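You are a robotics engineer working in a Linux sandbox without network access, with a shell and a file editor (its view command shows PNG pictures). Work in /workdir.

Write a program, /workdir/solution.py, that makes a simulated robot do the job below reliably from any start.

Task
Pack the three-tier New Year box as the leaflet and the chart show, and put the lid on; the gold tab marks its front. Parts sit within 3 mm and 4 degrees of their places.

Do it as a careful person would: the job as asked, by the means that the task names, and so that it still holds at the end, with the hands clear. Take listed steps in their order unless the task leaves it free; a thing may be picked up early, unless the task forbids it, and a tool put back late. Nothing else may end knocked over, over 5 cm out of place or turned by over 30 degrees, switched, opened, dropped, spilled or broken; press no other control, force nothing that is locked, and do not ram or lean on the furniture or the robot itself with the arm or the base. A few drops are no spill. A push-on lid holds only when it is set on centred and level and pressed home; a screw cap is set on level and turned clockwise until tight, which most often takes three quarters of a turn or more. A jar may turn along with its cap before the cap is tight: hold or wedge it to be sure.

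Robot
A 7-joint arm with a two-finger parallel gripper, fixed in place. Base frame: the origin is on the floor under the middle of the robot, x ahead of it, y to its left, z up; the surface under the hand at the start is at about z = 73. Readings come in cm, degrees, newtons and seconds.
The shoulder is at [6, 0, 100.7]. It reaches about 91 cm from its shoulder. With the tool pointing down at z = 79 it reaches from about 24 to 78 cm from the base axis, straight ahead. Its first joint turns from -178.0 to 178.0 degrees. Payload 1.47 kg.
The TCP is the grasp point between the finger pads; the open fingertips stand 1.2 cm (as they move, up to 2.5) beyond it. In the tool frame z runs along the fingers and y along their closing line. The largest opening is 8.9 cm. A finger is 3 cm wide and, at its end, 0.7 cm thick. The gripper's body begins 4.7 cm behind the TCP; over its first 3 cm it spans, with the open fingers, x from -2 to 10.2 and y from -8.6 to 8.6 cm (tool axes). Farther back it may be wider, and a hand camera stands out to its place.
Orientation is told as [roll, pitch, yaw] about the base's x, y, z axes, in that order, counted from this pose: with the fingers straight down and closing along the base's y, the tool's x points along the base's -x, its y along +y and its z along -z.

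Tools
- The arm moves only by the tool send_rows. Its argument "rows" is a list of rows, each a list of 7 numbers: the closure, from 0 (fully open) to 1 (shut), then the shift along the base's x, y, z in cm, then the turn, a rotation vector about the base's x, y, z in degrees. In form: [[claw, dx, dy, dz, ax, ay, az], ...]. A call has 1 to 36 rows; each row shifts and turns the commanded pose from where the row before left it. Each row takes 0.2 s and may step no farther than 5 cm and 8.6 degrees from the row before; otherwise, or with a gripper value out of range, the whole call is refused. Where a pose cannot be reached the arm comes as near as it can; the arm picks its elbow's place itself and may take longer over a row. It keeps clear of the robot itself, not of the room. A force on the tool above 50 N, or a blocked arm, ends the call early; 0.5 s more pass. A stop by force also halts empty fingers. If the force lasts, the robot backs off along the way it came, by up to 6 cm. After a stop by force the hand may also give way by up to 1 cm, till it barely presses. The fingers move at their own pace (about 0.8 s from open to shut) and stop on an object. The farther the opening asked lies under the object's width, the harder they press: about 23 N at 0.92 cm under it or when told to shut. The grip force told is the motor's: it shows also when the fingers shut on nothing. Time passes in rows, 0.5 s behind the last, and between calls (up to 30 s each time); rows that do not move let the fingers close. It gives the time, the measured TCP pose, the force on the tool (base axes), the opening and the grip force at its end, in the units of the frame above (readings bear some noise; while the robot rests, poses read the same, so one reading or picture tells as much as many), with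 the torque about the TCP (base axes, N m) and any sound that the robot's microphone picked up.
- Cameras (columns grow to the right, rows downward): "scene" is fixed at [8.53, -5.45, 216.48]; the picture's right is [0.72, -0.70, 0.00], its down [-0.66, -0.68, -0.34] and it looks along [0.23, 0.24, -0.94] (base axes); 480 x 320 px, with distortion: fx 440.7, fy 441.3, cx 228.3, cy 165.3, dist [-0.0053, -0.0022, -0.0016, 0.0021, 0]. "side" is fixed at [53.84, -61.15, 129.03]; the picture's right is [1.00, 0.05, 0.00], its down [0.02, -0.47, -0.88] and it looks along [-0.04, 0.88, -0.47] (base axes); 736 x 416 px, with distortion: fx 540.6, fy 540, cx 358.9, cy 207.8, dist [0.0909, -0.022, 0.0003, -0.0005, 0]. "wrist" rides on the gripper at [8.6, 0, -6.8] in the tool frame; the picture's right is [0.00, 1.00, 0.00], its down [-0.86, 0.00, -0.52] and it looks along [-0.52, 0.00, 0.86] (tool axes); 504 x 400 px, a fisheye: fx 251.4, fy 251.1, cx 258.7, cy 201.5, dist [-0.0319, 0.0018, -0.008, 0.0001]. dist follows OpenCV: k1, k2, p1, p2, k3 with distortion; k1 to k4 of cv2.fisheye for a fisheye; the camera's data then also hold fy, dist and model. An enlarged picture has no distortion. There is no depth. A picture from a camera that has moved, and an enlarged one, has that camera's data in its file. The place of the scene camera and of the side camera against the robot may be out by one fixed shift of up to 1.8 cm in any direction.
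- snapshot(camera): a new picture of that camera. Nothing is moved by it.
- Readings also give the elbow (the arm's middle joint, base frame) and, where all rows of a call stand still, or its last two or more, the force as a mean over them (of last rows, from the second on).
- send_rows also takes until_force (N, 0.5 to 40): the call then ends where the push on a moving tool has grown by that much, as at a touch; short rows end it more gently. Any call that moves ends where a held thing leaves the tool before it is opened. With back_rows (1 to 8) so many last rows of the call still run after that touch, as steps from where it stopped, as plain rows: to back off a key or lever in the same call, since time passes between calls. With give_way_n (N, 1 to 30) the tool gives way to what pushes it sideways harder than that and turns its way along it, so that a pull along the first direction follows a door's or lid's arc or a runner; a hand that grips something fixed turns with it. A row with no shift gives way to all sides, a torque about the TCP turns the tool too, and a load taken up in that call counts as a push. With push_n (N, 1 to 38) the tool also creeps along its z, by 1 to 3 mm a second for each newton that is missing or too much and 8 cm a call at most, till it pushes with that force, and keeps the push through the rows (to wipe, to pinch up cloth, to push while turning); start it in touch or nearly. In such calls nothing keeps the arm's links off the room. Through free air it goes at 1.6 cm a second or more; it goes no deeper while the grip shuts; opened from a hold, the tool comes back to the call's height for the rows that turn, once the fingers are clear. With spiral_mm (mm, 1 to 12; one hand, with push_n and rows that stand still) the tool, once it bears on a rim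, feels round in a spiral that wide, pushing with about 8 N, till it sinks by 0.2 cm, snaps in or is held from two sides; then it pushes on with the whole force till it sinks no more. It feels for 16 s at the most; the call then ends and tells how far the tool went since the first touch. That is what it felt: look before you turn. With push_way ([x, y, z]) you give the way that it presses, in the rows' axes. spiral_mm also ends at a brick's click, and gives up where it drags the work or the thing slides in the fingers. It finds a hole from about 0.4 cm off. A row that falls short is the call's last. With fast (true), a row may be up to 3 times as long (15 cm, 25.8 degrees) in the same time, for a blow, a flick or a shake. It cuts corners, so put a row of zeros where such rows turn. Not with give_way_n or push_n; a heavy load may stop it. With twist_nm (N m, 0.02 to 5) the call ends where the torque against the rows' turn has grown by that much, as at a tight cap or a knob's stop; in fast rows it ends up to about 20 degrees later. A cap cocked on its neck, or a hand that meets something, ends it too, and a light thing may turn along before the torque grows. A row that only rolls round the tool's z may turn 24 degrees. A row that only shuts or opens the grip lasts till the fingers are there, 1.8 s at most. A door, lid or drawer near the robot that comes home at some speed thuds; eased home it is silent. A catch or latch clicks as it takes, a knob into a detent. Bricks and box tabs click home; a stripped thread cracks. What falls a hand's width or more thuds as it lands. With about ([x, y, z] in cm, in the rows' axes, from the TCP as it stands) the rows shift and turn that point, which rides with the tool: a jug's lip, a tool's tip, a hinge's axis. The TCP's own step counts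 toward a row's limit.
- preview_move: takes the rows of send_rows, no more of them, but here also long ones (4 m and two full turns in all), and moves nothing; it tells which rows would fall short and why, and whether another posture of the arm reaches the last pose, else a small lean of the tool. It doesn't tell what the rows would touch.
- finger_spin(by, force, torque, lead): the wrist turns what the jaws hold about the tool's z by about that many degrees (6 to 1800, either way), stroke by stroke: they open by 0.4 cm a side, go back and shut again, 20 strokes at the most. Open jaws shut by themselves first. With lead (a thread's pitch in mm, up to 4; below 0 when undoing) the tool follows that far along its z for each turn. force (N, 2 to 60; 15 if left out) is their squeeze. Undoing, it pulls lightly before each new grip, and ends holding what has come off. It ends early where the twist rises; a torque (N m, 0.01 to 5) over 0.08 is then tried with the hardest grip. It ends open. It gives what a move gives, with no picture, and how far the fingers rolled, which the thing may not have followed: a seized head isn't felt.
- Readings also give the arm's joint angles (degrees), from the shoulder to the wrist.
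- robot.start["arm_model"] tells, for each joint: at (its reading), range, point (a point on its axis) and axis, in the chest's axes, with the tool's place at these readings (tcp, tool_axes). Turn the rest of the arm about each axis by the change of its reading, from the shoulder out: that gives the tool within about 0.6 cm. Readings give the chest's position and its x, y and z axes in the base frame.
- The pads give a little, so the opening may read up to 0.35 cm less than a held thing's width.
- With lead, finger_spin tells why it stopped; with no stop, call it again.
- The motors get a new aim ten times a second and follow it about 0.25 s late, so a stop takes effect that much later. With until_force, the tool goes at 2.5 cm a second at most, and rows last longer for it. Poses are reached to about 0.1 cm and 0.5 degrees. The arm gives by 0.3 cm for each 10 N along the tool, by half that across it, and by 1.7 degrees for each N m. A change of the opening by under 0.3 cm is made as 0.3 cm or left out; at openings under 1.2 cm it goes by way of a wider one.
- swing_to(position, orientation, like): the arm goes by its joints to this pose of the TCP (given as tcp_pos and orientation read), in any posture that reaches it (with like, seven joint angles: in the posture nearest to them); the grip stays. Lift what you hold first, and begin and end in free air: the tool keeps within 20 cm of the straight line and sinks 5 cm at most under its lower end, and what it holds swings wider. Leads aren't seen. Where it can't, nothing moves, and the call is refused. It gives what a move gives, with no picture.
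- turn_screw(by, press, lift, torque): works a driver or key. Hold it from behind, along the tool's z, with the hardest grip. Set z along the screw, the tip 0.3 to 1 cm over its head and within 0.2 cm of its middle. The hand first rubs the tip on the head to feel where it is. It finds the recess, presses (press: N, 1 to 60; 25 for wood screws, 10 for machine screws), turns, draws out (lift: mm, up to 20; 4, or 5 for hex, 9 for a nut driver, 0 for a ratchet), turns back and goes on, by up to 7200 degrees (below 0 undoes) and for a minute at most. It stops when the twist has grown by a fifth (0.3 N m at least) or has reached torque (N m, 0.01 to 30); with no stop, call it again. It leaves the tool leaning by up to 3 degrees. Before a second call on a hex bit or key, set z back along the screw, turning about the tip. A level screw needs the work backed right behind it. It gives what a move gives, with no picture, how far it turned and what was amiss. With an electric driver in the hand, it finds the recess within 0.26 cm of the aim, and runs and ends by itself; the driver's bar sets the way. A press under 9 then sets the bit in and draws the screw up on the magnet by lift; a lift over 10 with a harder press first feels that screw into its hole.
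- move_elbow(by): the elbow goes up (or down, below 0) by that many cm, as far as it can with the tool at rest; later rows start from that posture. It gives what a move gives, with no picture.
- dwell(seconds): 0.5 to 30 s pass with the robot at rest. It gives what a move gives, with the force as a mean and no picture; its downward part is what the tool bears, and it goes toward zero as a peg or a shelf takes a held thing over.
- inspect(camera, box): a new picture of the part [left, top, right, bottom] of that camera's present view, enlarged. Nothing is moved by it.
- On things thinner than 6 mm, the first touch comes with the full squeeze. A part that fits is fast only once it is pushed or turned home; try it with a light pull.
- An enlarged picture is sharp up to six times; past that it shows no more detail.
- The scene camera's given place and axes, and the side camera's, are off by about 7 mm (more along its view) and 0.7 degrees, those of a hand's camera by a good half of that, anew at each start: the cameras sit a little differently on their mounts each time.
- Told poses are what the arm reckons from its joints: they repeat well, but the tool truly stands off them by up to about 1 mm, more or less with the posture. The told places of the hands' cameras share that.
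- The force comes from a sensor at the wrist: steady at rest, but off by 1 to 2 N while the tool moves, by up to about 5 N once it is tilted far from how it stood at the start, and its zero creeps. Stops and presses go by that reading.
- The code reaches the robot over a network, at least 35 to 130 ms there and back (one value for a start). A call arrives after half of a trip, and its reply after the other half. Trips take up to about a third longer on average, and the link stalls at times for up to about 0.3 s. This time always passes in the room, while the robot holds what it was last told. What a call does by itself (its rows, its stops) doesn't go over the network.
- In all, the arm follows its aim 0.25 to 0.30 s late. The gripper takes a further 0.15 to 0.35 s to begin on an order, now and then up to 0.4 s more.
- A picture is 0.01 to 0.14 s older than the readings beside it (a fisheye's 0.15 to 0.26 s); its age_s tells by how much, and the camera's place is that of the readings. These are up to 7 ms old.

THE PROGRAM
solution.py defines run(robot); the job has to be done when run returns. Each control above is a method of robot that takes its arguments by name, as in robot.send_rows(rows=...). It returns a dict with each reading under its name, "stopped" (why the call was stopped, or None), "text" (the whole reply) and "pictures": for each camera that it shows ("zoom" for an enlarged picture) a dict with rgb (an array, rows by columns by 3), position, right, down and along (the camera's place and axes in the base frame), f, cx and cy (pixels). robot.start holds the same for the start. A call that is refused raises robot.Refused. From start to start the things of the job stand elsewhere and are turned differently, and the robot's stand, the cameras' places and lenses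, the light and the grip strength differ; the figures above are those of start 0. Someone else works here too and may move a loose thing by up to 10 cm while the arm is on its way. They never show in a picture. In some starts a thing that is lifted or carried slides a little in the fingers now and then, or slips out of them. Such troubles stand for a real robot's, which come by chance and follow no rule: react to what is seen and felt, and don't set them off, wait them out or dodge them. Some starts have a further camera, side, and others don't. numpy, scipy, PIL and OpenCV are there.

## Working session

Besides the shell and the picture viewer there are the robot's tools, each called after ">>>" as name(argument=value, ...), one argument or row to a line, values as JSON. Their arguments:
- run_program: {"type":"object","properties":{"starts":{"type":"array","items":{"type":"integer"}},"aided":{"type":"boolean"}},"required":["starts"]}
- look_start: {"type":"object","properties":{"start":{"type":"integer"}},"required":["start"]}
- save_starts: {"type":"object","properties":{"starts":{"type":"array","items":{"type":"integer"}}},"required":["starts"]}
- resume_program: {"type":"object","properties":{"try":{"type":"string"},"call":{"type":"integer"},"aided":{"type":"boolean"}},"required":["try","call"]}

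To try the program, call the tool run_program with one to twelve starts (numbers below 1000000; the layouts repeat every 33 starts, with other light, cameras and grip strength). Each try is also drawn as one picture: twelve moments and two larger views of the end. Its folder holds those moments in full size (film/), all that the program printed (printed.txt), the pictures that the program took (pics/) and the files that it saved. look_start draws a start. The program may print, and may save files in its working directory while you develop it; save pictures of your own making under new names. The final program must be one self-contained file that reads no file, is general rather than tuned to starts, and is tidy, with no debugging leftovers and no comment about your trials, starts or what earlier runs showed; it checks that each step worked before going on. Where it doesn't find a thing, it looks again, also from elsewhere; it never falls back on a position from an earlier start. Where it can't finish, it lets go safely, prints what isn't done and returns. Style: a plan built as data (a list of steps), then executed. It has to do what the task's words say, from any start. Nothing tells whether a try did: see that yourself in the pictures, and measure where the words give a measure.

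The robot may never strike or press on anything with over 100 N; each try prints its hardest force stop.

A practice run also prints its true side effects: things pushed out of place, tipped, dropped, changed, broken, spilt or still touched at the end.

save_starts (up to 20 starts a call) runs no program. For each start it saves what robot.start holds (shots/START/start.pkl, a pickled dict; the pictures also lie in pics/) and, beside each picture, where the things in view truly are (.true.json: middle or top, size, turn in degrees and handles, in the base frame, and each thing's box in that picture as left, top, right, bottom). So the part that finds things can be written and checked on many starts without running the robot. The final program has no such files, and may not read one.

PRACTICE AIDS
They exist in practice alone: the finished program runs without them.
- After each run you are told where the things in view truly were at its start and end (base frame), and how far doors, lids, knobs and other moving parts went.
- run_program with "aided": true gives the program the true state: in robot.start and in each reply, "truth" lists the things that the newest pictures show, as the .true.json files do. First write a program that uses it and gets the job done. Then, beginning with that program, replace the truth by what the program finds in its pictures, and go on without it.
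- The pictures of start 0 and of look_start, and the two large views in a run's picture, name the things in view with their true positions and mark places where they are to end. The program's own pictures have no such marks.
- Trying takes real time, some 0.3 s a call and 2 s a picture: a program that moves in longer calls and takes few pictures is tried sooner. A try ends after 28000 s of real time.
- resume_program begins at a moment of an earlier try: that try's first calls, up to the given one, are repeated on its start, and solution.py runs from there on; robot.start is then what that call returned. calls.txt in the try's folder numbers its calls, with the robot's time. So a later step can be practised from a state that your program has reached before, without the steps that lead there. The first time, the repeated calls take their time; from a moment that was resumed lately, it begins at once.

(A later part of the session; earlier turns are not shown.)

View /workdir/view/m.png

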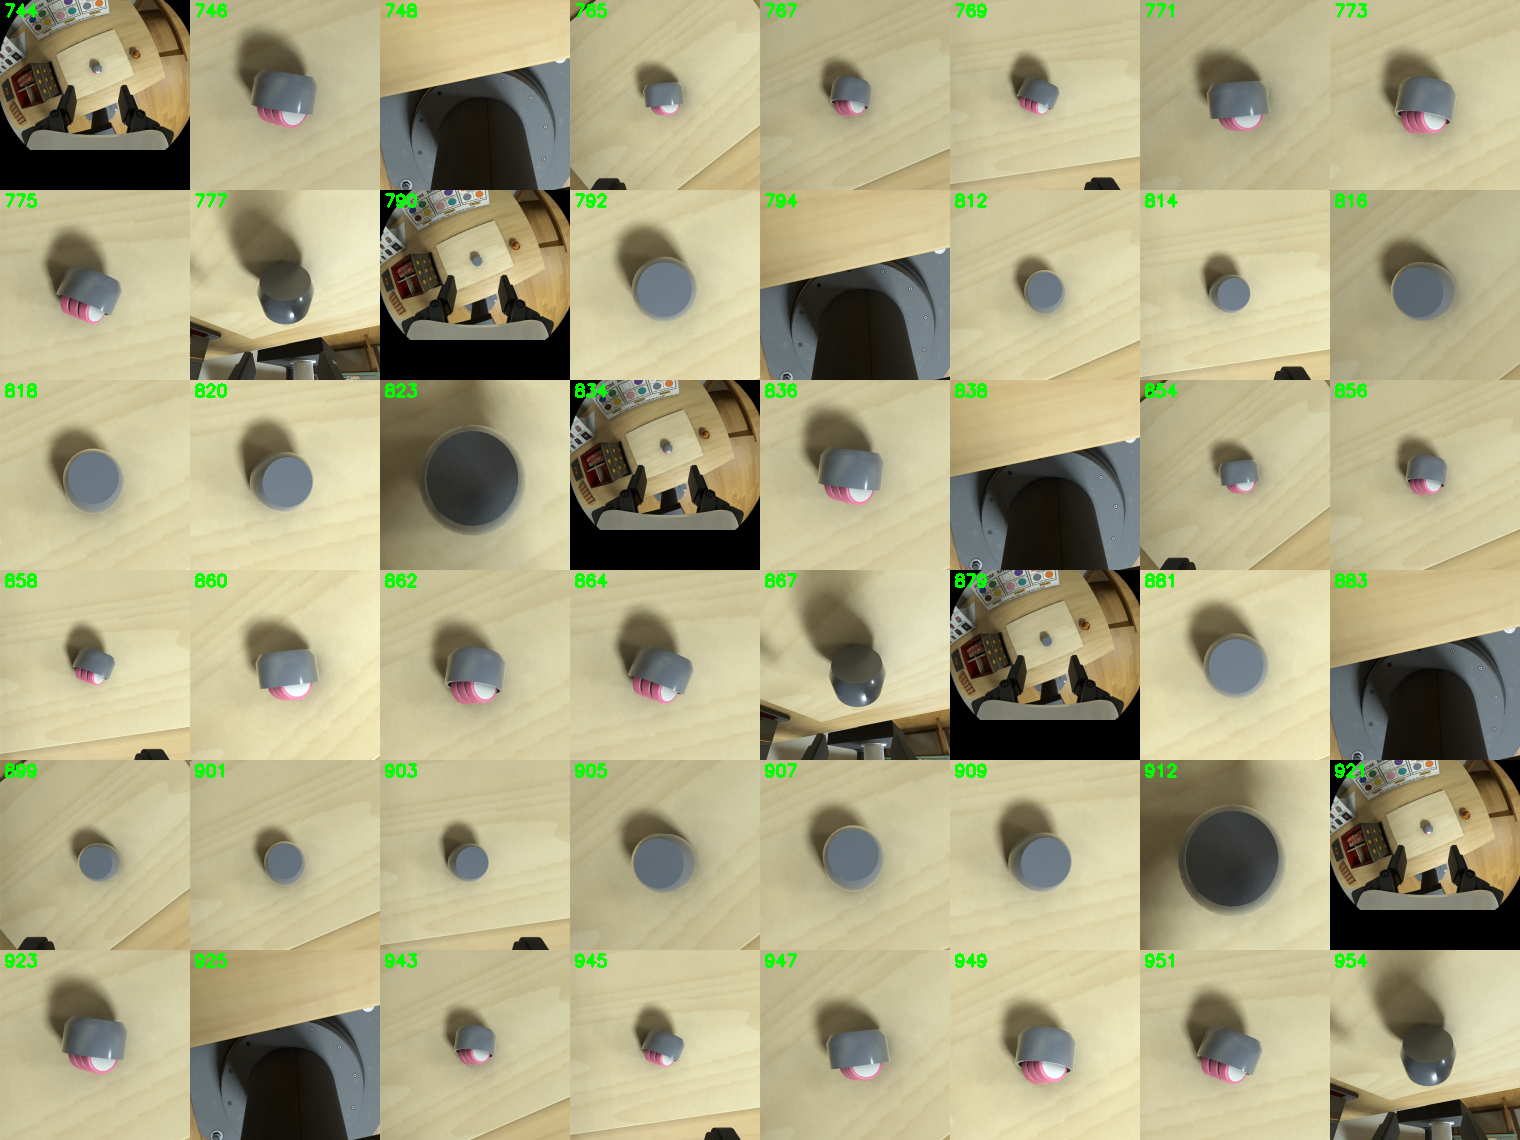

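```bash
cd /workdir; cat src/30_camera.py src/37_search.py; cat runs/043_start147/pics/771_zoom.json; cat dev/off.py
```

```text
# ---------------------------------------------------------------- pictures


def fingertip(gap):
    """How far the fingertips stand beyond the TCP at an opening."""
    return float(np.interp(gap, [0.0, 2.0, 3.5, 4.9, 6.5, 7.8, WIDEST], [2.5, 2.48, 2.4, 2.25, 1.95, 1.6, 1.2]))


def finger_blocks(gap):
    """Pad, back rib and links of each finger, as opposite corners in the hand's axes."""
    tip, half = fingertip(gap), gap / 2
    blocks = [((-1.6, half, tip - 4.1), (1.6, half + 0.7, tip)),
              ((-0.8, half + 0.7, tip - 4.4), (0.8, half + 1.4, tip - 0.85))]
    blocks += [((-1.7, half, -7.0), (1.7, min(half + out, 8.6), tip - back)) for out, back in ((2.3, 4.1), (3.4, 4.9), (4.3, 5.7), (5.2, 6.5))]
    return [(np.multiply(low, (1, side, 1)), np.multiply(high, (1, side, 1))) for low, high in blocks for side in (1, -1)]


class View:
    """A picture of the hand camera, with the place that it was taken from."""

    def __init__(self, picture, hand, gap, camera):
        self.rgb = picture["rgb"].astype(np.float32)
        self.focus = np.array([picture["f"], picture.get("fy", picture["f"])])
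        self.middle = np.array([picture["cx"], picture["cy"]])
        self.bend = picture["dist"] if picture.get("model") == "fisheye" else None
        self.axes = hand[:3, :3].T @ np.c_[picture["right"], picture["down"], picture["along"]]
        self.hand, self.gap, self.camera = hand, gap, camera
        self.clear = self.outside_hand()

    @property
    def pose(self):
        return self.hand @ frame(self.camera.seat + self.camera.error[:3], turn(self.camera.error[3:]) @ self.axes)

    @property
    def eye(self):
        return self.pose[:3, 3]

    def bent(self, angle):
        return angle * np.polyval(np.r_[self.bend[::-1], 1.0], angle ** 2)

    def project(self, points):
        pose = self.pose
        local = (np.asarray(points, float) - pose[:3, 3]) @ pose[:3, :3]
        if self.bend is None:
            return local[..., :2] / np.maximum(local[..., 2:], 0.3) * self.focus + self.middle
        across = np.maximum(np.linalg.norm(local[..., :2], axis=-1, keepdims=True), 1e-9)
        angle = np.minimum(np.arctan2(across, local[..., 2:]), 1.3)
        return local[..., :2] / across * self.bent(angle) * self.focus + self.middle

    def rays(self):
        """The direction in which each pixel looks."""
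        offsets = (np.dstack(np.indices(self.rgb.shape[:2])[::-1]) - self.middle) / self.focus
        across, angles = np.linalg.norm(offsets, axis=-1, keepdims=True) + 1e-9, np.linspace(0, 1.3, 131)
        angle = np.arctan(across) if self.bend is None else np.interp(across, self.bent(angles), angles)
        return np.dstack([offsets / across * np.sin(angle), np.cos(angle)]) @ self.pose[:3, :3].T

    def outline(self, points):
        """The pixels that a convex body covers."""
        mask = np.zeros(self.rgb.shape[:2], np.uint8)
        hull = cv2.convexHull(np.clip(self.project(points), -3000, 3000).round().astype(np.int32))
        return cv2.fillConvexPoly(mask, hull, 1) > 0

    def outside_hand(self):
        """The pixels that show the room, not the hand or the lens's dark edge."""
        clear = np.ones(self.rgb.shape[:2], bool)
        for low, high in finger_blocks(self.gap):
            low, high = np.minimum(low, high) - 0.25, np.maximum(low, high) + 0.25
            clear &= ~self.outline(carry(self.hand, corners(low, high)))
        if self.bend is not None:
            rows, columns = np.indices(clear.shape)
            clear &= (np.hypot(columns - self.middle[0], rows - self.middle[1]) < 0.93 * self.focus[0]) & (rows < 360)
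        return clear

    def without(self, points):
        """This view less the pixels that a convex body covers."""
        view = copy.copy(self)
        view.clear = self.clear & ~self.outline(points)
        return view

    def distances(self, parts):
        """For each pixel, how far its ray runs to the first block of some parts."""
        rays, nearest = self.rays(), np.full(self.clear.shape, np.inf)
        for part in parts:
            for block in np.array(part.blocks, float):
                covered = self.outline(carry(part.pose, corners(*block)))
                ends = (block[:, None] - carry(np.linalg.inv(part.pose), self.eye)) / (rays[covered] @ part.pose[:3, :3] + 1e-9)
                nearest[covered] = np.minimum(nearest[covered], ends.min(0).max(-1))
        return nearest

    def read(self, pixels, layer):
        shape = pixels.shape[:-1]
        pixels = pixels.reshape(-1, shape[-1], 2).astype(np.float32)
        values = cv2.remap(layer, pixels[..., 0], pixels[..., 1], cv2.INTER_LINEAR)
        return values.reshape(shape + layer.shape[2:])

    def logs(self, points):
        """The log colours that this view shows at some points."""
        return np.log(self.read(self.project(points), self.rgb) + 10)


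class Camera:
    """The hand camera and what is known of its seat on the hand."""

    def __init__(self, robot, arm):
        self.robot, self.arm = robot, arm
        picture = robot.start["pictures"]["wrist"]
        self.seat = carry(np.linalg.inv(arm.pose), picture["position"])
        self.error = np.zeros(6)
        self.first = View(picture, arm.pose, arm.gap, self)

    def picture(self, points=None):
        """A picture; it is enlarged round some points, unless a plain one shows them larger."""
        picture = None if points is None else self.enlarged(points)
        if picture is None or picture["f"] <= self.first.focus[0]:
            picture = self.robot.snapshot(camera="wrist")["pictures"]["wrist"]
        return View(picture, self.arm.pose, self.arm.gap, self)

    def enlarged(self, points):
        pixels = self.first.project(carry(self.first.hand @ np.linalg.inv(self.arm.pose), points))
        limits, half = np.array(self.first.rgb.shape[1::-1]), max(40, np.ptp(pixels, axis=0).max() / 2)
        if half >= 160:
            return None
        middle = np.clip((pixels.min(0) + pixels.max(0)) / 2, half, limits - half - 1)
        return self.robot.inspect(camera="wrist", box=[int(v) for v in np.r_[middle - half, middle + half]])["pictures"]["zoom"]


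class Sheet:
    """A square of a plane, in cells, that pictures are laid out on."""

    def __init__(self, pose, half, cell):
        steps = np.arange(-round(half / cell), round(half / cell) + 1) * cell
        x, y = np.meshgrid(steps, steps)
        self.cell, self.points = cell, carry(pose, np.stack([x, y, 0 * x], -1))
        self.pose, self.half = pose, steps[-1]

    def distance_from(self, position):
        return np.linalg.norm(self.points[..., :2] - position[:2], axis=-1)

    def laid_out(self, views):
        """The log colours of the views on this sheet, each cell mostly from the view that looks straightest at it."""
        total, weights = np.zeros(self.points.shape), np.zeros(self.points.shape[:2])
        for view in views:
            pixels, rays = view.project(self.points), self.points - view.eye
            inside = view.read(pixels, cv2.distanceTransform(view.clear.astype(np.uint8), cv2.DIST_L2, 3))
            weight = (np.abs(rays @ self.pose[:3, 2]) / np.linalg.norm(rays, axis=-1)) ** 24 * np.minimum(inside / 8, 1)
            total += weight[..., None] * np.log(view.read(pixels, view.rgb) + 10)
            weights += weight
        unseen = weights < 1e-12
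        nearest = tuple(ndimage.distance_transform_edt(unseen, return_distances=False, return_indices=True))
        return (total / np.maximum(weights, 1e-12)[..., None]).astype(np.float32)[nearest]

    def best_places(self, layers, stencil, yaws, allowed, count=1, spacing=4.0):
        """Scores and poses of the allowed places where a stencil matches the layers best."""
        grid = Sheet(frame(), min(11.0, self.half), self.cell).points
        scores = []
        for yaw in yaws:
            local = grid @ turn(UP * yaw)
            weights = stencil(local[..., 0], local[..., 1])
            scores.append(sum(filtered(layer, weight) for layer, weight in zip(layers, weights)))
        best, places = np.where(allowed, np.max(scores, axis=0), -np.inf), []
        for _ in range(count):
            row, column = np.unravel_index(best.argmax(), best.shape)
            yaw = yaws[int(np.argmax([score[row, column] for score in scores]))]
            places.append((float(best[row, column]), frame(self.points[row, column], self.pose[:3, :3] @ turn(UP * yaw))))
            best[self.distance_from(self.points[row, column]) < spacing] = -np.inf
        return places


def filtered(layer, weights):
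    return cv2.filter2D(layer, -1, np.float32(weights))


def mean_over(region):
    return region / region.sum()


def redness(logs):
    return logs[..., 0] - logs[..., 1]


def yellowness(logs):
    return logs[..., 1] - logs[..., 2]


def tones(logs):
    return np.stack([logs[..., 1], redness(logs), yellowness(logs)], -1)


def slopes(logs, cell, blur):
    """The colour gradient's strength (0 to 1) and its direction, as cosine and sine of twice the angle."""
    smooth = tones(cv2.GaussianBlur(logs, (0, 0), blur / cell)) * np.float32([1.0, 1.5, 1.5])
    down, right = np.gradient(smooth, cell, axis=(0, 1))
    energy = (right ** 2 + down ** 2).sum(-1)
    parts = energy, (right ** 2 - down ** 2).sum(-1), 2 * (right * down).sum(-1)
    return [np.float32(part / (energy + 0.004 / blur ** 2)) for part in parts]
# ---------------------------------------------------------------- searching in any attitude


UNSEEN = 0.3    # the score of a hidden point
HIDDEN = 0.5    # its weight
BLIND = 0.2     # the weight of a view in which all is hidden
DISCORD = 0.6   # what is taken off where the views disagree
LOPSIDED = 0.6  # what is taken off where only one side of an outline shows
TELLING = 0.24  # the score from which a match counts
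CLEAR = 0.3     # the score from which it leaves no doubt


class Shape:
    """A convex body: points along its edges, each with the two faces that meet there, and spots of known colour.

    A spot is a point, the way it faces, and its tones against the wood's."""
    slack = 0.03

    def __init__(self, vertices, spots, spread):
        hull, rows = ConvexHull(vertices), []
        for (face, corner), other in np.ndenumerate(hull.neighbors):
            ends = hull.points[np.delete(hull.simplices[face], corner)]
            first, second = hull.equations[[face, other], :3]
            if face < other and first @ second < 0.999:
                length = np.linalg.norm(ends[1] - ends[0])
                count = math.ceil(length / 0.7)
                rows += [(ends[0] + (ends[1] - ends[0]) * (k + 0.5) / count, (ends[1] - ends[0]) / length, first, second)
                         for k in range(count)]
        self.points, self.along, *self.faces = np.moveaxis(np.array(rows), 1, 0)
        self.sharp = (self.faces[0] * self.faces[1]).sum(1) < 0.8
        self.spots, self.facing, self.tones = np.moveaxis(np.array(spots, float), 1, 0)
        self.spread = spread

    def shown(self, eyes):
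        """Which points lie on the outline or on a sharp edge in sight, for each eye."""
        first, second = (eyes @ normals.T > (self.points * normals).sum(1) for normals in self.faces)
        return (first != second) | (self.sharp & first)

    def edges(self, eye):
        shown = self.shown(eye)
        return [Edge(self.points[shown], self.along[shown], -sum(self.faces)[shown])]


class Evidence:
    """The edges and tones that a view shows, and what it can't show behind some known parts.

    The edges of those parts count for half. All edges are blurred so as to tell of near misses."""

    def __init__(self, view, middle, wood, parts):
        logs = np.log(view.rgb + 10)
        self.view, self.cell = view, np.linalg.norm(view.eye - middle) / view.focus[0]
        distances = view.distances(parts)
        self.sight = np.where(view.clear, distances + 0.4, 0)
        clear = ndimage.binary_erosion(view.clear)[..., None]
        self.tones = np.where(clear, tones(cv2.blur(logs, (5, 5))) - wood, 9)
        creases = ndimage.maximum_filter(np.abs(ndimage.laplace(1 / distances)) > 0.005 / view.focus[0], round(0.4 / self.cell) | 1)
        self.sharp = self.edges = np.dstack(slopes(logs, self.cell, 0.07)[1:]) * clear * (1 - 0.5 * creases[..., None])

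    def blur(self, by):
        edges = cv2.GaussianBlur(self.sharp, (0, 0), by / self.cell) @ (1, 1j) * (1 + by / 0.15)
        self.edges = np.pad((edges / np.maximum(np.abs(edges), 1))[1:-1, 1:-1], 1)

    def sighted(self, points):
        """The pixels of some points as complex numbers, their cells, and whether they are in sight."""
        pixels = self.view.project(points)
        columns, rows = np.moveaxis(pixels.round().astype(int).clip(0, np.array(self.sight.shape[::-1]) - 1), -1, 0)
        return pixels @ (1, 1j), (rows, columns), np.linalg.norm(points - self.view.eye, axis=-1) < self.sight[rows, columns]

    def along(self, starts, ends):
        """The pixels and directions of some short strokes, and how well edges run along them (nan where hidden)."""
        pixels, cells, in_sight = self.sighted(starts)
        ways = self.view.project(ends) @ (1, 1j) - pixels + 1e-9
        ways /= np.abs(ways)
        return pixels, ways, np.where(in_sight, -(self.edges[cells] / ways ** 2).real, np.nan)

    def scores(self, shape, poses, every, strokes, stale):
        """How well each of many poses lays a shape on the picture, and how much of it is in sight.

        It goes by strokes at every so many of its points; stale tells how much of the edge at each was there before."""
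        eyes = np.einsum("nij,ni->nj", poses[:, :3, :3], self.view.eye - poses[:, :3, 3])
        shown = shape.shown(eyes)[:, ::every] + 1e-6
        pixels, ways, edges = self.along(*strokes)
        share = np.average(~np.isnan(edges), 1, shown)
        shown = np.where(np.isnan(edges), HIDDEN, 1) * shown
        edges = np.nan_to_num(edges - np.clip(edges, 0, stale), nan=UNSEEN)
        outward = 1j * ways * np.sign(((pixels - np.average(pixels, 1, shown)[:, None]) / ways).imag)
        mean = np.average(edges, 1, shown)
        lopsided = np.abs(np.average((edges - mean[:, None]) * outward, 1, shown))
        _, cells, in_sight = self.sighted(carry_all(poses, shape.spots))
        facing = np.maximum(eyes @ shape.facing.T / np.linalg.norm(eyes, axis=1, keepdims=True), 0) + 1e-6
        like = np.where(in_sight, np.exp(-(((self.tones[cells] - shape.tones) / shape.spread) ** 2).sum(-1)), UNSEEN)
        return (mean - LOPSIDED * lopsided) * (0.1 + 0.9 * np.average(like, 1, np.where(in_sight, 1, HIDDEN) * facing)), share


class Relief:
    """How high some parts stand round a place: the firm ones drawn a little thinner, and all a little thicker."""

    def __init__(self, parts, place):
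        self.sheet = Sheet(frame((*place[:2], TABLE)), 30, 0.15)
        self.thin = ndimage.minimum_filter(self.heights([part for part in parts if not part.perches]), 5)
        self.thick = ndimage.maximum_filter(self.heights(parts), 5)

    def heights(self, parts):
        bodies = [carry(part.pose, corners(*block)) for part in parts for block in part.blocks]
        tops = [np.where(distance_to(body, self.sheet.points) > 0, TABLE, body[:, 2].max()) for body in bodies]
        return np.max(tops + [self.sheet.points[..., 2]], axis=0)

    def misfit(self, points):
        """For each set of points, how far it sinks into the relief, and how far its lower half is from resting on it."""
        cells = ((points - self.sheet.points[0, 0]) / self.sheet.cell).round().astype(int).clip(0, len(self.thin) - 1)
        gaps = points[..., 2] - np.array([heights[cells[..., 1], cells[..., 0]] for heights in (self.thin, self.thick)])
        lower = points[..., 2] < points[..., 2].mean(1, keepdims=True) + 0.3
        return -gaps[0].min(1), np.where(lower, np.abs(gaps - 0.35), np.inf).min((0, 2)) - 0.75


def jiggled(poses, shift, angle, random):
    """Poses shifted and turned at random by about so much."""
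    poses = poses.copy()
    poses[:, :3, :3] = turn(random.normal(0, angle, (len(poses), 3))) @ poses[:, :3, :3]
    poses[:, :3, 3] += random.normal(0, shift, (len(poses), 3))
    return poses


def likeliest(shape, poses, evidence, earlier, relief, random):
    """Breeds many poses toward the evidence. Gives the best and its score (0 to 1).

    Edges that the earlier evidence has too don't count, and a pose has to rest on the relief."""
    size = np.linalg.norm(np.ptp(shape.points, axis=0)) / 2

    def rated(poses, every, blur):
        if len(poses) > 5000:
            return np.concatenate([rated(chunk, every, blur) for chunk in np.array_split(poses, 1 + len(poses) // 3000)])
        strokes = [carry_all(poses, points[::every]) for points in (shape.points, shape.points + 0.05 * shape.along)]
        sunk, afloat = relief.misfit(carry_all(poses, shape.points[::min(every, 2)]))
        stale = sum(1.3 / len(earlier) * np.fmax(one.along(*strokes)[2], 0) for one in earlier)
        scores, shares = np.moveaxis([one.scores(shape, poses, every, strokes, stale) for one in evidence], 1, 0)
        mean = np.average(scores, 0, shares + BLIND)
        doubt = np.sqrt(np.average((scores - mean) ** 2, 0, shares + BLIND))
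        return mean - DISCORD * doubt - 0.5 * np.maximum(sunk - 0.25, 0) - 0.3 * np.maximum(afloat - 3 * (blur - 0.06), 0)

    for keep, blur, every in ((5000, 0.4, 7), (2000, 0.35, 3), (800, 0.25, 2), (300, 0.18, 2), (100, 0.12, 1), (30, 0.06, 1)):
        for one in evidence + earlier:
            one.blur(blur if one in evidence else max(blur, 0.12))
        scores = rated(poses, every, blur)
        order = np.argsort(-scores)[:keep]
        poses, scores = poses[order], scores[order]
        for boldness in (3, 1, 1, 0.5) * 5:
            trials = jiggled(poses, 0.6 * blur, 60 * boldness * blur / size, random)
            new = rated(trials, every, blur)
            poses, scores = np.where((new > scores)[:, None, None], trials, poses), np.maximum(new, scores)
    return poses[scores.argmax()], scores.max()
{"position": [44.15, -28.62, 117.82], "right": [-0.6018, -0.7986, 0.0009], "down": [-0.7954, 0.5995, 0.0893], "along": [-0.0718, 0.0529, -0.996], "f": 1399.5, "cx": 664.5, "cy": 360.6, "age_s": 0.237}"""offline helpers: exec the sources, build Views from logs"""
import sys, glob, types
sys.path.insert(0, '/workdir/dev')
from data import *
from mont import montage
for f in sorted(glob.glob('/workdir/src/*.py')): exec(compile(open(f).read(), f, 'exec'))
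class FakeRobot:
    def __init__(s, run, L):
        s.start = dict(L[0][2]); s.start['pictures'] = {k: dict(v, rgb=cv2.imread(f'{run}/pics/000_{k}.png')[..., ::-1].copy()) for k, v in s.start['pictures'].items()}
def views_of(run, which=None):
    L = load(run); out = []
    if 'wrist' in L[0][2]['pictures']:
        rb = FakeRobot(run, L); arm = Arm(rb); cam = Camera(rb, arm)
    else:
        S = pickle.load(open(sorted(glob.glob(run + '/state_*.pkl'))[0], 'rb')); arm = Arm(types.SimpleNamespace(start=L[0][2])); cam = types.SimpleNamespace(seat=S['seat'], error=S['error'])
    for k, (name, kw, r) in enumerate(L):
        if 'tcp_pos' in r and name != 'start': arm.read(r)
        if name in ('snapshot', 'inspect') and 'pictures' in r and (which is None or k in which):
            v = View(with_rgb(list(r['pictures'].values())[0]), arm.pose, arm.gap, cam); v.call = k; out.append(v)
    return out, L
def bgr(a): return np.ascontiguousarray(np.clip(a, 0, 255).astype(np.uint8)[..., ::-1]) if a.ndim == 3 else cv2.cvtColor(np.clip(a, 0, 255).astype(np.uint8), cv2.COLOR_GRAY2BGR)
def tagged(s, batch='014'):
    """views of a collection run, with the camera calibrated"""
    run=f'/workdir/runs/{batch}_start{s}'; V,L=views_of(run); cam=V[0].camera
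    for v in V: v.tag=L[v.call][2].get('tag'); v.truth=L[v.call][2].get('truth') or []
    C=[v for v in V if v.tag=='calib']; C=C[1:] if s==10 else C
    t=[x for x in C[-1].truth if 'footed' in x['name']][0]
    bot=Tier('b',frame(np.r_[t['centre'][:2],80]-toward(t['yaw']-90)*0.4,yaw=t['yaw']))
    f=f'{run}/calib.pkl'
    if os.path.exists(f): cam.error,bot.pose=pickle.load(open(f,'rb'))
    else: calibrate(cam,bot,C); pickle.dump((cam.error,bot.pose),open(f,'wb'))
    return V,L,bot
S12=[0,2,4,5,7,8,10,13,14,17,20,22]
```

```bash
cd /workdir; cat src/00_head.py src/35_edges.py; cat dev/data.py; ls dev | tr '\n' ' '
```

```text
"""Packs the three-tier New Year box. Lengths are in cm, angles in degrees, forces in N."""
import contextlib
import copy
import itertools
import math
from dataclasses import dataclass, replace
from functools import cached_property

import cv2
import numpy as np
from scipy import ndimage
from scipy.optimize import least_squares, linear_sum_assignment
from scipy.spatial import ConvexHull
from scipy.spatial.transform import Rotation

TABLE = 73.0
SHOULDER = np.array([6.0, 0.0, 100.7])


class Trouble(Exception):
    """Something did not work, and may work at another go."""


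class Stuck(Trouble):
    """The arm did not get to its goal."""


class HemmedIn(Trouble):
    """There is no room to get at a part."""


class Missing(Trouble):
    """A part was not found anywhere."""


class NotThere(Trouble):
    """A part is not where it was last seen."""


class Dropped(NotThere):
    """The held part has left the fingers."""
# ---------------------------------------------------------------- fitting edges

RED, PALE, GOLD = (1.0, -1.0, 0.0), (0.3, 0.5, 0.2), (0.5, 0.5, -1.0)


@dataclass
class Edge:
    """Points of an edge; the colour mix `rising` grows along `across`, or any colour changes there if it is None."""
    points: np.ndarray
    along: np.ndarray
    across: np.ndarray
    rising: tuple = None


def straight(start, end, across, rising, spacing=0.35):
    count = max(3, round(np.linalg.norm(np.subtract(end, start)) / spacing))
    along = np.subtract(end, start) / np.linalg.norm(np.subtract(end, start))
    return Edge(np.linspace(start, end, count), np.tile(along, (count, 1)), np.tile(across, (count, 1)), rising)


def circle(radius, height, rising, angles=np.arange(0, 360, 6)):
    out = np.array([toward(angle) for angle in angles])
    return Edge(out * radius + UP * height, np.cross(UP, out), -out, rising)


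def square(half, height, rising, inward=True):
    sides = [(toward(angle), toward(angle + 90)) for angle in (0, 90, 180, 270)]
    return [straight(out * half + UP * height - side * (half - 0.4), out * half + UP * height + side * (half - 0.4),
                     -out if inward else out, rising) for out, side in sides]


def silhouette(eye, middles, radii, bearings, rising):
    """For each ball, the point of its outline that lies toward a bearing."""
    rays = (eye - middles) / np.linalg.norm(eye - middles, axis=1, keepdims=True)
    along = np.cross(rays, [toward(angle) for angle in bearings])
    along /= np.linalg.norm(along, axis=1, keepdims=True)
    out = np.cross(along, rays)
    return Edge(middles + out * radii[:, None], along, -out, rising)


@dataclass
class Marks:
    """Where one view shows the edge points of a part."""
    view: View
    points: np.ndarray
    pixels: np.ndarray
    normals: np.ndarray
    spread: np.ndarray
    looked_for: int

    def misses(self, pose):
        return ((self.view.project(carry(pose, self.points)) - self.pixels) * self.normals).sum(1) / self.spread


def trace(view, pose, edge, reach, slack):
    """Looks across an edge, up to reach each way, for the step in the picture."""
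    points = carry(pose, edge.points)
    pixels = view.project(points)
    along, across = (view.project(points + 0.02 * way @ pose[:3, :3].T) - pixels for way in (edge.along, edge.across))
    along /= np.maximum(np.linalg.norm(along, axis=1, keepdims=True), 1e-9)
    normals = along[:, ::-1] * [1, -1]
    normals *= np.where((normals * across).sum(1) < 0, -1, 1)[:, None]
    scale = view.focus[0] / np.linalg.norm(points - view.eye, axis=1)
    span = np.maximum(reach * scale, 2.0)
    steps = np.arange(-math.ceil(span.max()) - 4, math.ceil(span.max()) + 4.1, 0.5)
    lines = pixels[:, None] + normals[:, None] * steps[:, None]
    sideways = along[:, None] * np.clip(0.06 * scale, 0.7, 3.0)[:, None, None]
    colours = np.mean([view.read(lines + sideways * k, view.rgb) for k in (-1, -0.5, 0, 0.5, 1)], axis=0)
    change = 2 * ndimage.gaussian_filter1d(colours, 1.8, axis=1, order=1, mode="nearest")
    change = np.linalg.norm(change, axis=-1) / 1.7 if edge.rising is None else change @ edge.rising
    peaks = (change > np.roll(change, 1, 1)) & (change >= np.roll(change, -1, 1)) & (np.abs(steps) <= span[:, None])
    best = np.where(peaks, change * np.exp(-0.5 * (steps / span[:, None]) ** 2), 0).argmax(1).clip(1, len(steps) - 2)
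    rows = np.arange(len(points))
    before, peak, after = (change[rows, best + k] for k in (-1, 0, 1))
    offset = steps[best] + 0.25 * (after - before) / np.maximum(2 * peak - before - after, 1e-6)
    found = pixels + normals * offset[:, None]
    clear = view.clear.astype(np.float32)
    shown = view.read(pixels[None], clear)[0] > 0.99
    good = shown & peaks[rows, best] & (peak > 1.5) & (view.read(found[None], clear)[0] > 0.99)
    spread = np.hypot(0.3 + 2.0 / np.maximum(peak, 1.5), slack * scale)
    return edge.points[good], found[good], normals[good], spread[good], int(shown.sum())


def marks(view, part, pose, reach):
    eye = carry(np.linalg.inv(pose), view.eye)
    *columns, looked_for = zip(*(trace(view, pose, edge, reach, part.slack) for edge in part.edges(eye)))
    return Marks(view, *(np.concatenate(column) for column in columns), sum(looked_for))


def softened(misses, scale):
    """Residuals whose squares sum to a loss that lets outliers go."""
    return np.sign(misses) * scale * np.sqrt(np.log1p((misses / scale) ** 2))


def support_of(found, pose):
    return sum((np.abs(m.misses(pose)) < 2).sum() for m in found) / max(30, sum(m.looked_for for m in found))


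def fit(part, views, guess, freedom, reaches=(0.6, 0.3, 0.15, 0.08)):
    """The pose near a guess at which the part's edges lie on the pictures, and the share of them that do.

    freedom tells how far the guess may be out, in shift and turn along its own axes."""
    freedom = np.asarray(freedom, float)
    free, step = freedom > 0, np.zeros(6)

    def posed(values):
        step[free] = values * freedom[free]
        return nudged(guess, step)

    values = np.zeros(free.sum())
    for reach in reaches:
        found = [marks(view, part, posed(values), reach) for view in views]
        values = least_squares(
            lambda v: np.concatenate([softened(m.misses(posed(v)), 1.0 + 8 * reach) for m in found] + [3 * v]),
            values, max_nfev=12).x
    return posed(values), support_of(found, posed(values))


def best_of(fits):
    return max(fits, key=lambda found: found[1])


def calibrate(camera, part, views):
    """Finds the camera's true seat, and with it the place of a level part whose height is known. Gives the support."""
    guess, slack, results = part.pose, np.array([2.0, 2.0, 5.0, 0.4, 0.4, 0.4, 0.6, 0.6, 0.6]), []

    def misses(trial, found, scale):
        x, y, yaw, *error = trial * slack
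        camera.error, part.pose = np.array(error), nudged(guess, [x, y, 0, 0, 0, yaw])
        return np.concatenate([softened(m.misses(part.pose), scale) for m in found] + [3 * trial])

    for box, seat in itertools.product([0 * UP] + ring(0.7, 0, 60), [0 * UP] + ring(0.6, 0, 90)):
        values, found = np.r_[box, seat, 0, 0, 0] / slack, []
        for reach in (0.9, 0.5, 0.25, 0.12, 0.08):
            misses(values, [], 1.0)
            found = [marks(view, part, part.pose, reach) for view in views]
            values = least_squares(misses, values, args=(found, 1.0 + 8 * reach), max_nfev=15).x
        misses(values, [], 1.0)
        results.append((values, support_of(found, part.pose)))
        if results[-1][1] > 0.9:
            break
    values, support = best_of(results)
    misses(values, [], 1.0)
    return support
import glob, pickle, cv2, numpy as np, json, os
def load(run):
    """log with rgb put back: list of (name, kw, reply)"""
    L = pickle.load(open(f'{run}/log.pkl', 'rb'))
    files = sorted((f for f in glob.glob(f'{run}/pics/*.png') if not os.path.basename(f).startswith('000_')), key=lambda f: int(os.path.basename(f).split('_')[0]))
    k = 0
    for name, kw, r in L:
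        if name in ('snapshot', 'inspect') and 'pictures' in r:
            for p in r['pictures'].values():
                p['file'] = files[k]; k += 1
    return L
def with_rgb(p):
    p = dict(p); p['rgb'] = cv2.imread(p['file'])[..., ::-1].copy(); return p
def survey_run(s): return glob.glob(f'/workdir/runs/01[12]_start{s}')[0]
def things(L):
    out = {}
    for name, kw, r in L:
        t = r.get('truth')
        if not t: continue
        for x in (t if isinstance(t, list) else t.get('things', [])):
            out[(x['name'], tuple(np.round(x['centre'], 0)))] = x
    return list(out.values())
bench.py bench.sh bench_make.py bench_ov.py bench_show.py bench_why.py build.sh cases.pkl cfg.py collect.py corrupt.py data.py debug.py drops.py e50.py e51.py e52.py e60.py e90.py e91.py e92.py ed.py exp1.py exp_phys.py exp_phys2.py exp_survey.py final.sh harness.py inject.py lg.py lib0.py meas.py meas2.py meas3.py meas4.py meas5.py mont.py mos.py off.py offs.py ov.py p.sh res.py rs.py show.py shp.py shp2.py slips.py slips2.py state.py sum.sh t1.py t10.py t11.py t12.py t13.py t14.py t15.py t16.py t17.py t18.py t19.py t2.py t20.py t21.py t22.py t23.py t24.py t25.py t26.py t27.py t28.py t3.py t30.pkl t30.py t31.py t4.py t40.py t40.sh t41.py t42.py t43.py t43.sh t44.py t45.py t46.py t46.sh t47.py t48.py t49.py t5.py t50.py t51.py t52.py t53.py t54.py t6.py t60.py t61.py t62.py t63.py t64.py t7.py t70.py t71.py t72.py t73.py t74.py t75.py t76.py t8.py t9.py taps.py tiers.py tr2.py trace.py tru.py truth.py 
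```

```bash
cd /workdir; cat src/50_room.py; cat dev/bench.py; cat dev/bench.sh; cat dev/bench_make.py
```

```text
# ---------------------------------------------------------------- room for the hand

HAND_BLOCKS = [((-3.8, -5.5, -16.0), (3.8, 5.5, -6.5)),
               ((7.0, -1.8, -10.5), (11.5, 1.8, -5.6)),
               ((3.0, -1.0, -14.0), (8.0, 1.0, -8.5)),
               ((-6.5, -3.0, -14.0), (0.0, 3.0, -9.0)),
               ((-5.0, -5.0, -30.0), (5.0, 5.0, -16.0))]
STRETCH = 64.9
PAPER_LEAN = 29.0
NOTHING = np.zeros((0, 3))
CELL = 3.73  # how far the middles of the compartments lie off the box's
FULL_HEIGHT = BottomTier.level + 2 * Tier.seat


def hand_blocks(gap):
    """The fingers, the space between them and the rest of the hand."""
    return finger_blocks(gap) + [((-1.4, -gap / 2, -4.0), (1.4, gap / 2, fingertip(gap) - 0.2))] + HAND_BLOCKS


def hand_corners(hand, gap):
    return carry(hand, np.concatenate([corners(*block) for block in hand_blocks(gap)]))


def clears_table(hand, gap):
    """Whether a hand pose points downward and keeps its fingers off the table, and its body off the board too."""
    if hand[2, 2] > -0.55:
        return False
    heights = hand_corners(hand, gap)[:, 2] - TABLE
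    return heights.min() > 0.15 and heights[-8 * len(HAND_BLOCKS):].min() > 1.4


def can_rest(part, rest, grip):
    """Whether a grip lets the hand set a part down in some turn."""
    return clears_table(frame(UP * TABLE) @ part.lying(rest) @ grip.hand, grip.opening)


def way_out(hand):
    """The steepest way up along which the fingers slide off a part."""
    way = UP - hand[:3, 1] * hand[2, 1]
    return way / np.linalg.norm(way)


def stretch(hand):
    """How far the wrist is from the shoulder at a hand pose."""
    along, outward = hand[:3, 2], toward(azimuth(hand[:3, 3]))
    outward = outward - along * (outward @ along)
    return np.linalg.norm(hand[:3, 3] - 24.7 * along - 7.6 * outward / np.linalg.norm(outward) - SHOULDER)


def reachable(hand):
    """Whether the arm gets to a hand pose, with some stretch and wrist roll to spare and the wrist off the robot's body."""
    (_, radius, _, roll), tilt = polar(hand)[:4], tilt_of(hand)
    return 14.0 + tilt / 5.5 < stretch(hand) < STRETCH - 0.8 and radius > 20.0 and abs(roll) + tilt / 2 < 166


def within_reach(hand, spare=0.3):
    """The pose, drawn in toward the shoulder if it is too far out."""
    while stretch(hand) > STRETCH - spare and apart(hand[:3, 3], SHOULDER) > 30:
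        hand = shifted(hand, -toward(azimuth(hand[:3, 3])) * 0.25)
    return hand


def overlook(angle, radius):
    """A hand pose high over the table whose camera looks down near a place given from the shoulder."""
    return from_polar(np.r_[angle, np.clip(radius - 3, 34, 60), 108, 0, lean_toward(0, 26)])


def over(position):
    return overlook(azimuth(position), apart(position, SHOULDER))


class Scene:
    """The parts as they were last seen, and the room that they leave."""

    def __init__(self):
        self.parts = {}
        self.packed = []
        self.papers = []
        self.spread = None
        self.blocked = []

    @property
    def top_tier(self):
        return [part for part in self.packed if isinstance(part, Tier)][-1]

    def others(self, part):
        return [other for other in self.parts.values() if other is not part and other.pose is not None]

    def covered(self):
        return self.packed[:self.packed.index(self.top_tier)]

    def loose(self):
        return [part for part in self.parts.values() if part not in self.packed]

    def twins(self, part):
        """The dividers in the rack that may take the turn of a like one, unless that lies in the box."""
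        inside = np.abs(carry(np.linalg.inv(self.top_tier.pose), part.hull())[:, :2]).max(1) < 7.3
        like = [other for other in self.loose() if other is not part and type(other) is type(part) and not other.strayed]
        return like if isinstance(part, Divider) and not inside.any() else []

    def swap(self, part, twin):
        """Lets two like parts take each other's turn."""
        part.name, twin.name, part.strayed = twin.name, part.name, True
        self.parts[part.name], self.parts[twin.name] = part, twin

    def height(self, without=None):
        return max([BottomTier.level] + [part.hull()[:, 2].max() for part in self.others(without)])

    def depth(self, points, without, floor, near=2.0):
        """How far points lie under a floor, or under the top of any other part near them."""
        tops = [np.where(part.distance_to(points) < near, part.hull()[:, 2].max(), floor) for part in self.others(without)]
        return np.max(tops + [0 * points[..., 2] + floor], axis=0) - points[..., 2]

    def move_box(self, pose):
        """Takes a new pose of the top tier; all that is packed goes along."""
        change = pose @ np.linalg.inv(self.top_tier.pose)
        for part in self.packed:
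            part.pose = change @ part.pose

    def place_papers(self, back):
        """The leaflet and the chart lean back behind the hindmost parts, roughly across a direction."""
        for angle in (back - 8, back + 8):
            foot = max((part.hull() @ toward(angle)).max() for part in self.parts.values()) + 1.5
            normal = turn(lean_toward(angle, -PAPER_LEAN)) @ toward(angle)
            self.papers.append((normal, normal @ (toward(angle) * foot + UP * TABLE)))

    def in_papers(self, points):
        """How deep some points reach into the space where the papers may stand."""
        return max([0.0] + [(points @ normal).max() - offset for normal, offset in self.papers])

    def obstacles(self, without, box_height=None):
        """Points all over the other parts; with box_height, as they will be once the box has grown to that."""
        points = [carry(part.pose, skin(part.blocks)) for part in self.others(without)]
        if box_height:
            tier = self.top_tier
            points.append(carry(tier.pose, skin([((-7.8, -7.8, 0), (7.8, 7.8, box_height - tier.position[2]))])))
        return np.concatenate(points)

    def cost(self, hand, opening, obstacles):
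        """How awkward a hand pose is; infinite where it can't be had."""
        if not clears_table(hand, opening) or not reachable(hand):
            return math.inf
        room = clearance(obstacles, hand, hand_blocks(opening), 1.2)
        failures = sum(apart(hand[:3, 3], old[:3, 3]) < 2 and abs(hand[:3, 1] @ old[:3, 1]) > 0.85 for old in self.blocked)
        strain = (polar(hand)[3] / 100) ** 2 + tilt_of(hand) / 30 + 3 * abs(hand[2, 1])
        return math.inf if room < 0.2 or failures > 1 else 2 * (1.2 - room) + self.in_papers(hand_corners(hand, opening)) + strain + 3 * failures

    def lookout(self, part, hand, opening):
        """A pose over a grip to look at the part from; farther back, where there is room for that."""
        up = max(5.0, 1.2 + part.hull()[:, 2].max() - hand_corners(hand, opening)[:, 2].min())
        above, obstacles = within_reach(shifted(hand, UP * up)), self.obstacles(part)
        poses = [within_reach(backed(above, part.step_back * share), 0.9) for share in (0.5, 1.0)]
        return poses[1] if part.step_back and all(self.cost(pose, opening, obstacles) < math.inf for pose in poses) else above

    def table_under(self, points):
        """How far points lie inside the area over which the parts were spread, and so on the table."""
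        sides = ConvexHull(self.spread[:, :2]).equations
        return -(points[..., :2] @ sides[:, :2].T + sides[:, 2]).max(-1)

    def leaning_places(self, part, rest):
        """Poses in which a part that can't stand in some turn leans on a wall of the top tier, from inside."""
        feet = [frame(yaw=side) @ frame((x, 6.68, -Tier.depth), turn((-4, 0, 0))) for side in range(0, 360, 90) for x in (-3.7, 3.7)]
        return [turned(self.top_tier.pose @ foot, yaw) @ part.lying(rest) for foot in feet for yaw in (0, 180)]

    def touches(self, part, obstacles):
        """Hand poses whose shut fingertips rest on a part, best first."""
        hands = [frame(spot, yaw=heading) @ pinch((0, 0, 0), 0.0, 0.0, 0.0, pitch).hand
                 for spot in part.top_spots() for heading in range(0, 360, 15) for pitch in (0, 20, -20)]
        costs = [self.cost(hand, 0.0, obstacles) + 0.1 * apart(hand[:3, 3], part.middle) for hand in hands]
        return [hands[index] for index in np.argsort(costs) if costs[index] < math.inf]

    def way_to_drag(self, part):
        """The touch that drags a part to the nearest pose in which it can be gripped, and that pose, if there is one."""
        obstacles, body = self.obstacles(part), part.hull(pose=frame())
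        touches, headings = self.touches(part, obstacles), yaw_of(part.pose) + np.arange(0, 360, 10)
        half, walls = np.maximum(np.ptp(body, axis=0) / 2 * 0.85 - 0.5, 0.33), obstacles[obstacles[:, 2] > part.hull()[:, 2].min() + 0.6]
        core, least = [(body.mean(0) - half, body.mean(0) + half)], min(0.8, self.table_under(part.middle))
        for length in np.arange(1.5, 17, 1.5) if touches else ():
            headings = [heading for heading in headings if self.table_under(part.middle + toward(heading) * length) >= least
                        and clearance(walls, shifted(part.pose, toward(heading) * length + 0.45 * UP), core, 1.0) > 0]
            ways = [(way[0], heading) for heading in headings
                    for way in self.ways_to_grip(part, part.rough_grips, obstacles, shifted(part.pose, toward(heading) * length))[:1]]
            for (_, heading), touch in itertools.product(sorted(ways), touches[:40]):
                if all(self.cost(shifted(touch, toward(heading) * far), 0.0, obstacles) < math.inf for far in np.arange(length, 0, -3)):
                    return touch, shifted(part.pose, toward(heading) * length)
        return None

    def way_to_nudge(self, part, goal):
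        """The touch that drags a part to a goal near by, on the spot that has farthest to go, and the goal."""
        obstacles, change = self.obstacles(part), goal @ np.linalg.inv(part.pose)
        touches = [touch for touch in self.touches(part, obstacles) if self.cost(change @ touch, 0.0, obstacles) < math.inf]
        return (max(touches, key=lambda touch: round(apart((change @ touch)[:3, 3], touch[:3, 3]) * 3)), goal) if touches else None

    def cell_of(self, part):
        """The middle of the compartment that a cup has fallen into, if it has."""
        x, y, _ = carry(np.linalg.inv(self.top_tier.pose), part.middle)
        if isinstance(part, Cup) and max(abs(x), abs(y)) < 7.3:
            return self.top_tier.pose @ frame((math.copysign(CELL, x), math.copysign(CELL, y), Cup.seat))
        return None

    def centred(self, cup, cell):
        """A cup's pose when moved to the middle of a compartment, leaning along a diagonal if at all."""
        yaw = 0 if abs(cup.pose[2, 2]) > 0.98 else wrap(yaw_of(cell) + 45 - bearing(cup.pose[:3, 2]), 90)
        return frame((*cell[:2, 3], cup.middle[2]), yaw=yaw) @ frame(-cup.middle) @ cup.pose

    def ways_out_of(self, cell, cup):
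        """Like ways_to_grip, for a cup in a compartment. The fingers only just fit into two of its corners."""
        ways = []
        for hand in (turned(cell, yaw) @ cup.snug_grip.hand for yaw in range(45, 360, 90)):
            x, y, _ = (cup.middle - cell[:3, 3]) @ hand[:3, :3]
            if abs(x) < 0.8 and abs(y) < 0.22 and abs(cup.pose[:3, 2] @ hand[:3, 1]) < 0.2 and cup.middle[2] < cell[2, 3] + 0.5:
                grip = replace(cup.snug_grip, hand=np.linalg.inv(cup.pose) @ hand)
                ways.append((self.cost(hand, grip.opening, NOTHING) + 10 * abs(y), grip, cup.pose))
        return [way for way in ways if way[0] < math.inf]

    def place_taken(self, part):
        """The one of its places in the top tier that a part lies at, or near enough to be dragged to, if any."""
        place = min(part.places, key=lambda place: angle_between(self.top_tier.pose @ place, part.pose))
        off = np.linalg.inv(self.top_tier.pose @ place) @ part.pose
        reach = (2.2, 2.2, 0.7) if part.perches else part.tolerance
        return place if part.upright(off) and (np.abs(off[:3, 3]) < reach).all() and (part.perches or abs(yaw_of(off)) < 4) else None

    def handy(self, part, pose):
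        """Whether a part at a pose stands upright and can be gripped for packing, even once the box has grown."""
        return part.upright(pose) and bool(self.ways_to_grip(part, part.grips, self.obstacles(part, FULL_HEIGHT), pose))

    def ways_to_grip(self, part, grips, obstacles, pose=None):
        """Cost, grip and the part's pose as that grip takes it, for all that can be had, best first."""
        stances = [turned(part.pose if pose is None else pose, yaw) for yaw in range(0, 360, part.period)]
        ways = [(grip.cost + self.cost(stance @ grip.hand, grip.opening, obstacles), grip, stance)
                for grip in grips for stance in stances]
        return sorted((way for way in ways if way[0] < math.inf), key=lambda way: way[0])
"""bench.py half tag [code]: run the search on the saved cases"""
import sys, os
from rs import *
import off
def mkview(d,cam):
    v=View.__new__(View); v.__dict__.update(d,rgb=d['rgb'].astype(np.float32),camera=cam); return v
_S={}
def blank(views,sc):
    F=Finder(types.SimpleNamespace(scene=sc)); F.views=views; F.remember(sc.parts['rack']); return F.as_found
def case(f):
    c=pickle.load(open(f,'rb')); cam=c['cam']; sc,S=scene_from(c['run'],c['state'])
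    if _S.get('run')!=c['run']: _S.update(run=c['run'],views=[mkview(d,cam) for d in pickle.load(open(c['run']+'/views_1.pkl','rb'))]); _S['found']=blank(_S['views'],sc)
    F=Finder(types.SimpleNamespace(scene=sc)); F.views=_S['views']; F.as_found=_S['found']; views=[mkview(d,cam) for d in c['views']]
    part=sc.parts[c['name']]
    return c,sc,F,views,part
def one(f):
    c,sc,F,views,part=case(f); t=time.time(); got=[]
    F.views_round=lambda *a: views
    if c['reach']==1.5: part.stood=None
    l0=off.likeliest
    class Done(Exception): pass
    def l1(*a,**k):
        got.append(l0(*a,**k)); raise Done
    off.likeliest=l1
    place=c['place'] if c['reach']>1.5 else c['place']
    try: F.locate(part,place,max(c['reach'],3))
    except Done: pass
    off.likeliest=l0
    pose,score=got[0]; mid=part.hull(pose=pose).mean(0); s=c['stray']
    err=np.linalg.norm(mid-s['centre']) if s else 99; dist=apart(place,s['centre']) if s else 99
    return dict(f=os.path.basename(f)[4:-4],file=f,score=score,err=err,dist=dist,mid=mid,pose=pose,reach=c['reach'],old=c['old'][1],bears=True,t=time.time()-t,tilt=s and s['tilt'])
if __name__=='__main__':
    if len(sys.argv)>3: exec(sys.argv[3],off.__dict__)
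    files=[l.strip() for l in open('/workdir/bench/list.txt')]; h=int(sys.argv[1]); files=files[:len(files)//2] if h==0 else files[len(files)//2:]
    pickle.dump([one('/workdir/bench/'+f) for f in files],open(f'/tmp/bench_{sys.argv[2]}_{h}.pkl','wb'))
export OMP_NUM_THREADS=1 OPENBLAS_NUM_THREADS=1; cd /workdir/dev
(python3 bench.py 0 $1 "$2" & python3 bench.py 1 $1 "$2"; wait); python3 bench_show.py $1
"""cases for the divider search from run logs -> /tmp/bench/*.pkl"""
import re, os, sys
from rs import *
os.makedirs('/workdir/bench', exist_ok=True)
REACH={206000:12,172000:10,53000:3,27500:1.5}
for run in sorted(sum((glob.glob(f'/workdir/runs/{b}*') for b in sys.argv[1:]),[])):
    lines=[l for l in open(run+'/printed.txt') if l.strip()]
    L=load(run); pics=[k for k,e in enumerate(L) if e[0] in('snapshot','inspect')]
    states=sorted(int(re.findall(r'state_(\d+)',f)[0]) for f in glob.glob(run+'/state_*.pkl'))
    rows=[]; seen=set()
    for i,l in enumerate(lines):
        m=re.match(r'\s+\[(\d+)\] likeliest (\d+): at \[(.*?)\] up \[(.*?)\] score (\S+)',l)
        if not m: continue
        k,n=int(m[1]),int(m[2]); name=None
        for j in range(i,-1,-1):
            mm=re.search(r'(FELL BACK|NEXT) (\w+ (?:\w+ )?divider)',lines[j])
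            if mm: name=mm[2]; break
        if name: rows.append((k,n,name,np.array(m[3].split(),float),float(m[5])))
    for k,n,name,at,score in rows:
        ks=[p for p in pics if p<=k][-3:]
        V,_=views_of(run,set(ks)); st=max(s for s in states if s<=k); sc,S=scene_from(run,st); V[0].camera.error=S['error']
        a=[azimuth(v.hand[:3,3]) for v in V]; radius=12/math.radians((a[2]-a[0])/2)
        place=SHOULDER*(1,1,0)+toward((a[0]+a[2])/2)*radius+UP*75
        known=[p.middle for p in sc.parts.values() if isinstance(p,Divider) and p.name!=name]
        stray=None
        for j in sorted(range(len(L)),key=lambda j:abs(j-k))[:60]:
            T=[x for x in (L[j][2].get('truth') or []) if 'divider' in x['name'] and all(np.linalg.norm(x['centre']-c)>1.0 for c in known)]
            if T and abs(j-k)<30: stray=T[0]; break
        key=(name,tuple(np.round(place[:2]/4)),n,stray and tuple(np.round(np.array(stray['centre'])/2)))
        if key in seen: continue
        seen.add(key)
        cam=types.SimpleNamespace(seat=V[0].camera.seat,error=S['error'])
        pickle.dump(dict(run=run,call=k,state=st,name=name,place=place,reach=REACH.get(n,1.5),stray=stray,old=(at,score),cam=cam,
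             views=[{**v.__dict__,'rgb':v.rgb.astype(np.uint8),'camera':None} for v in V]),open(f'/workdir/bench/{os.path.basename(run)}_{k:04d}.pkl','wb'))
        print(os.path.basename(run),k,n,name,np.round(place,1),'old',at,score,stray and (stray['centre'],stray['tilt']))
```

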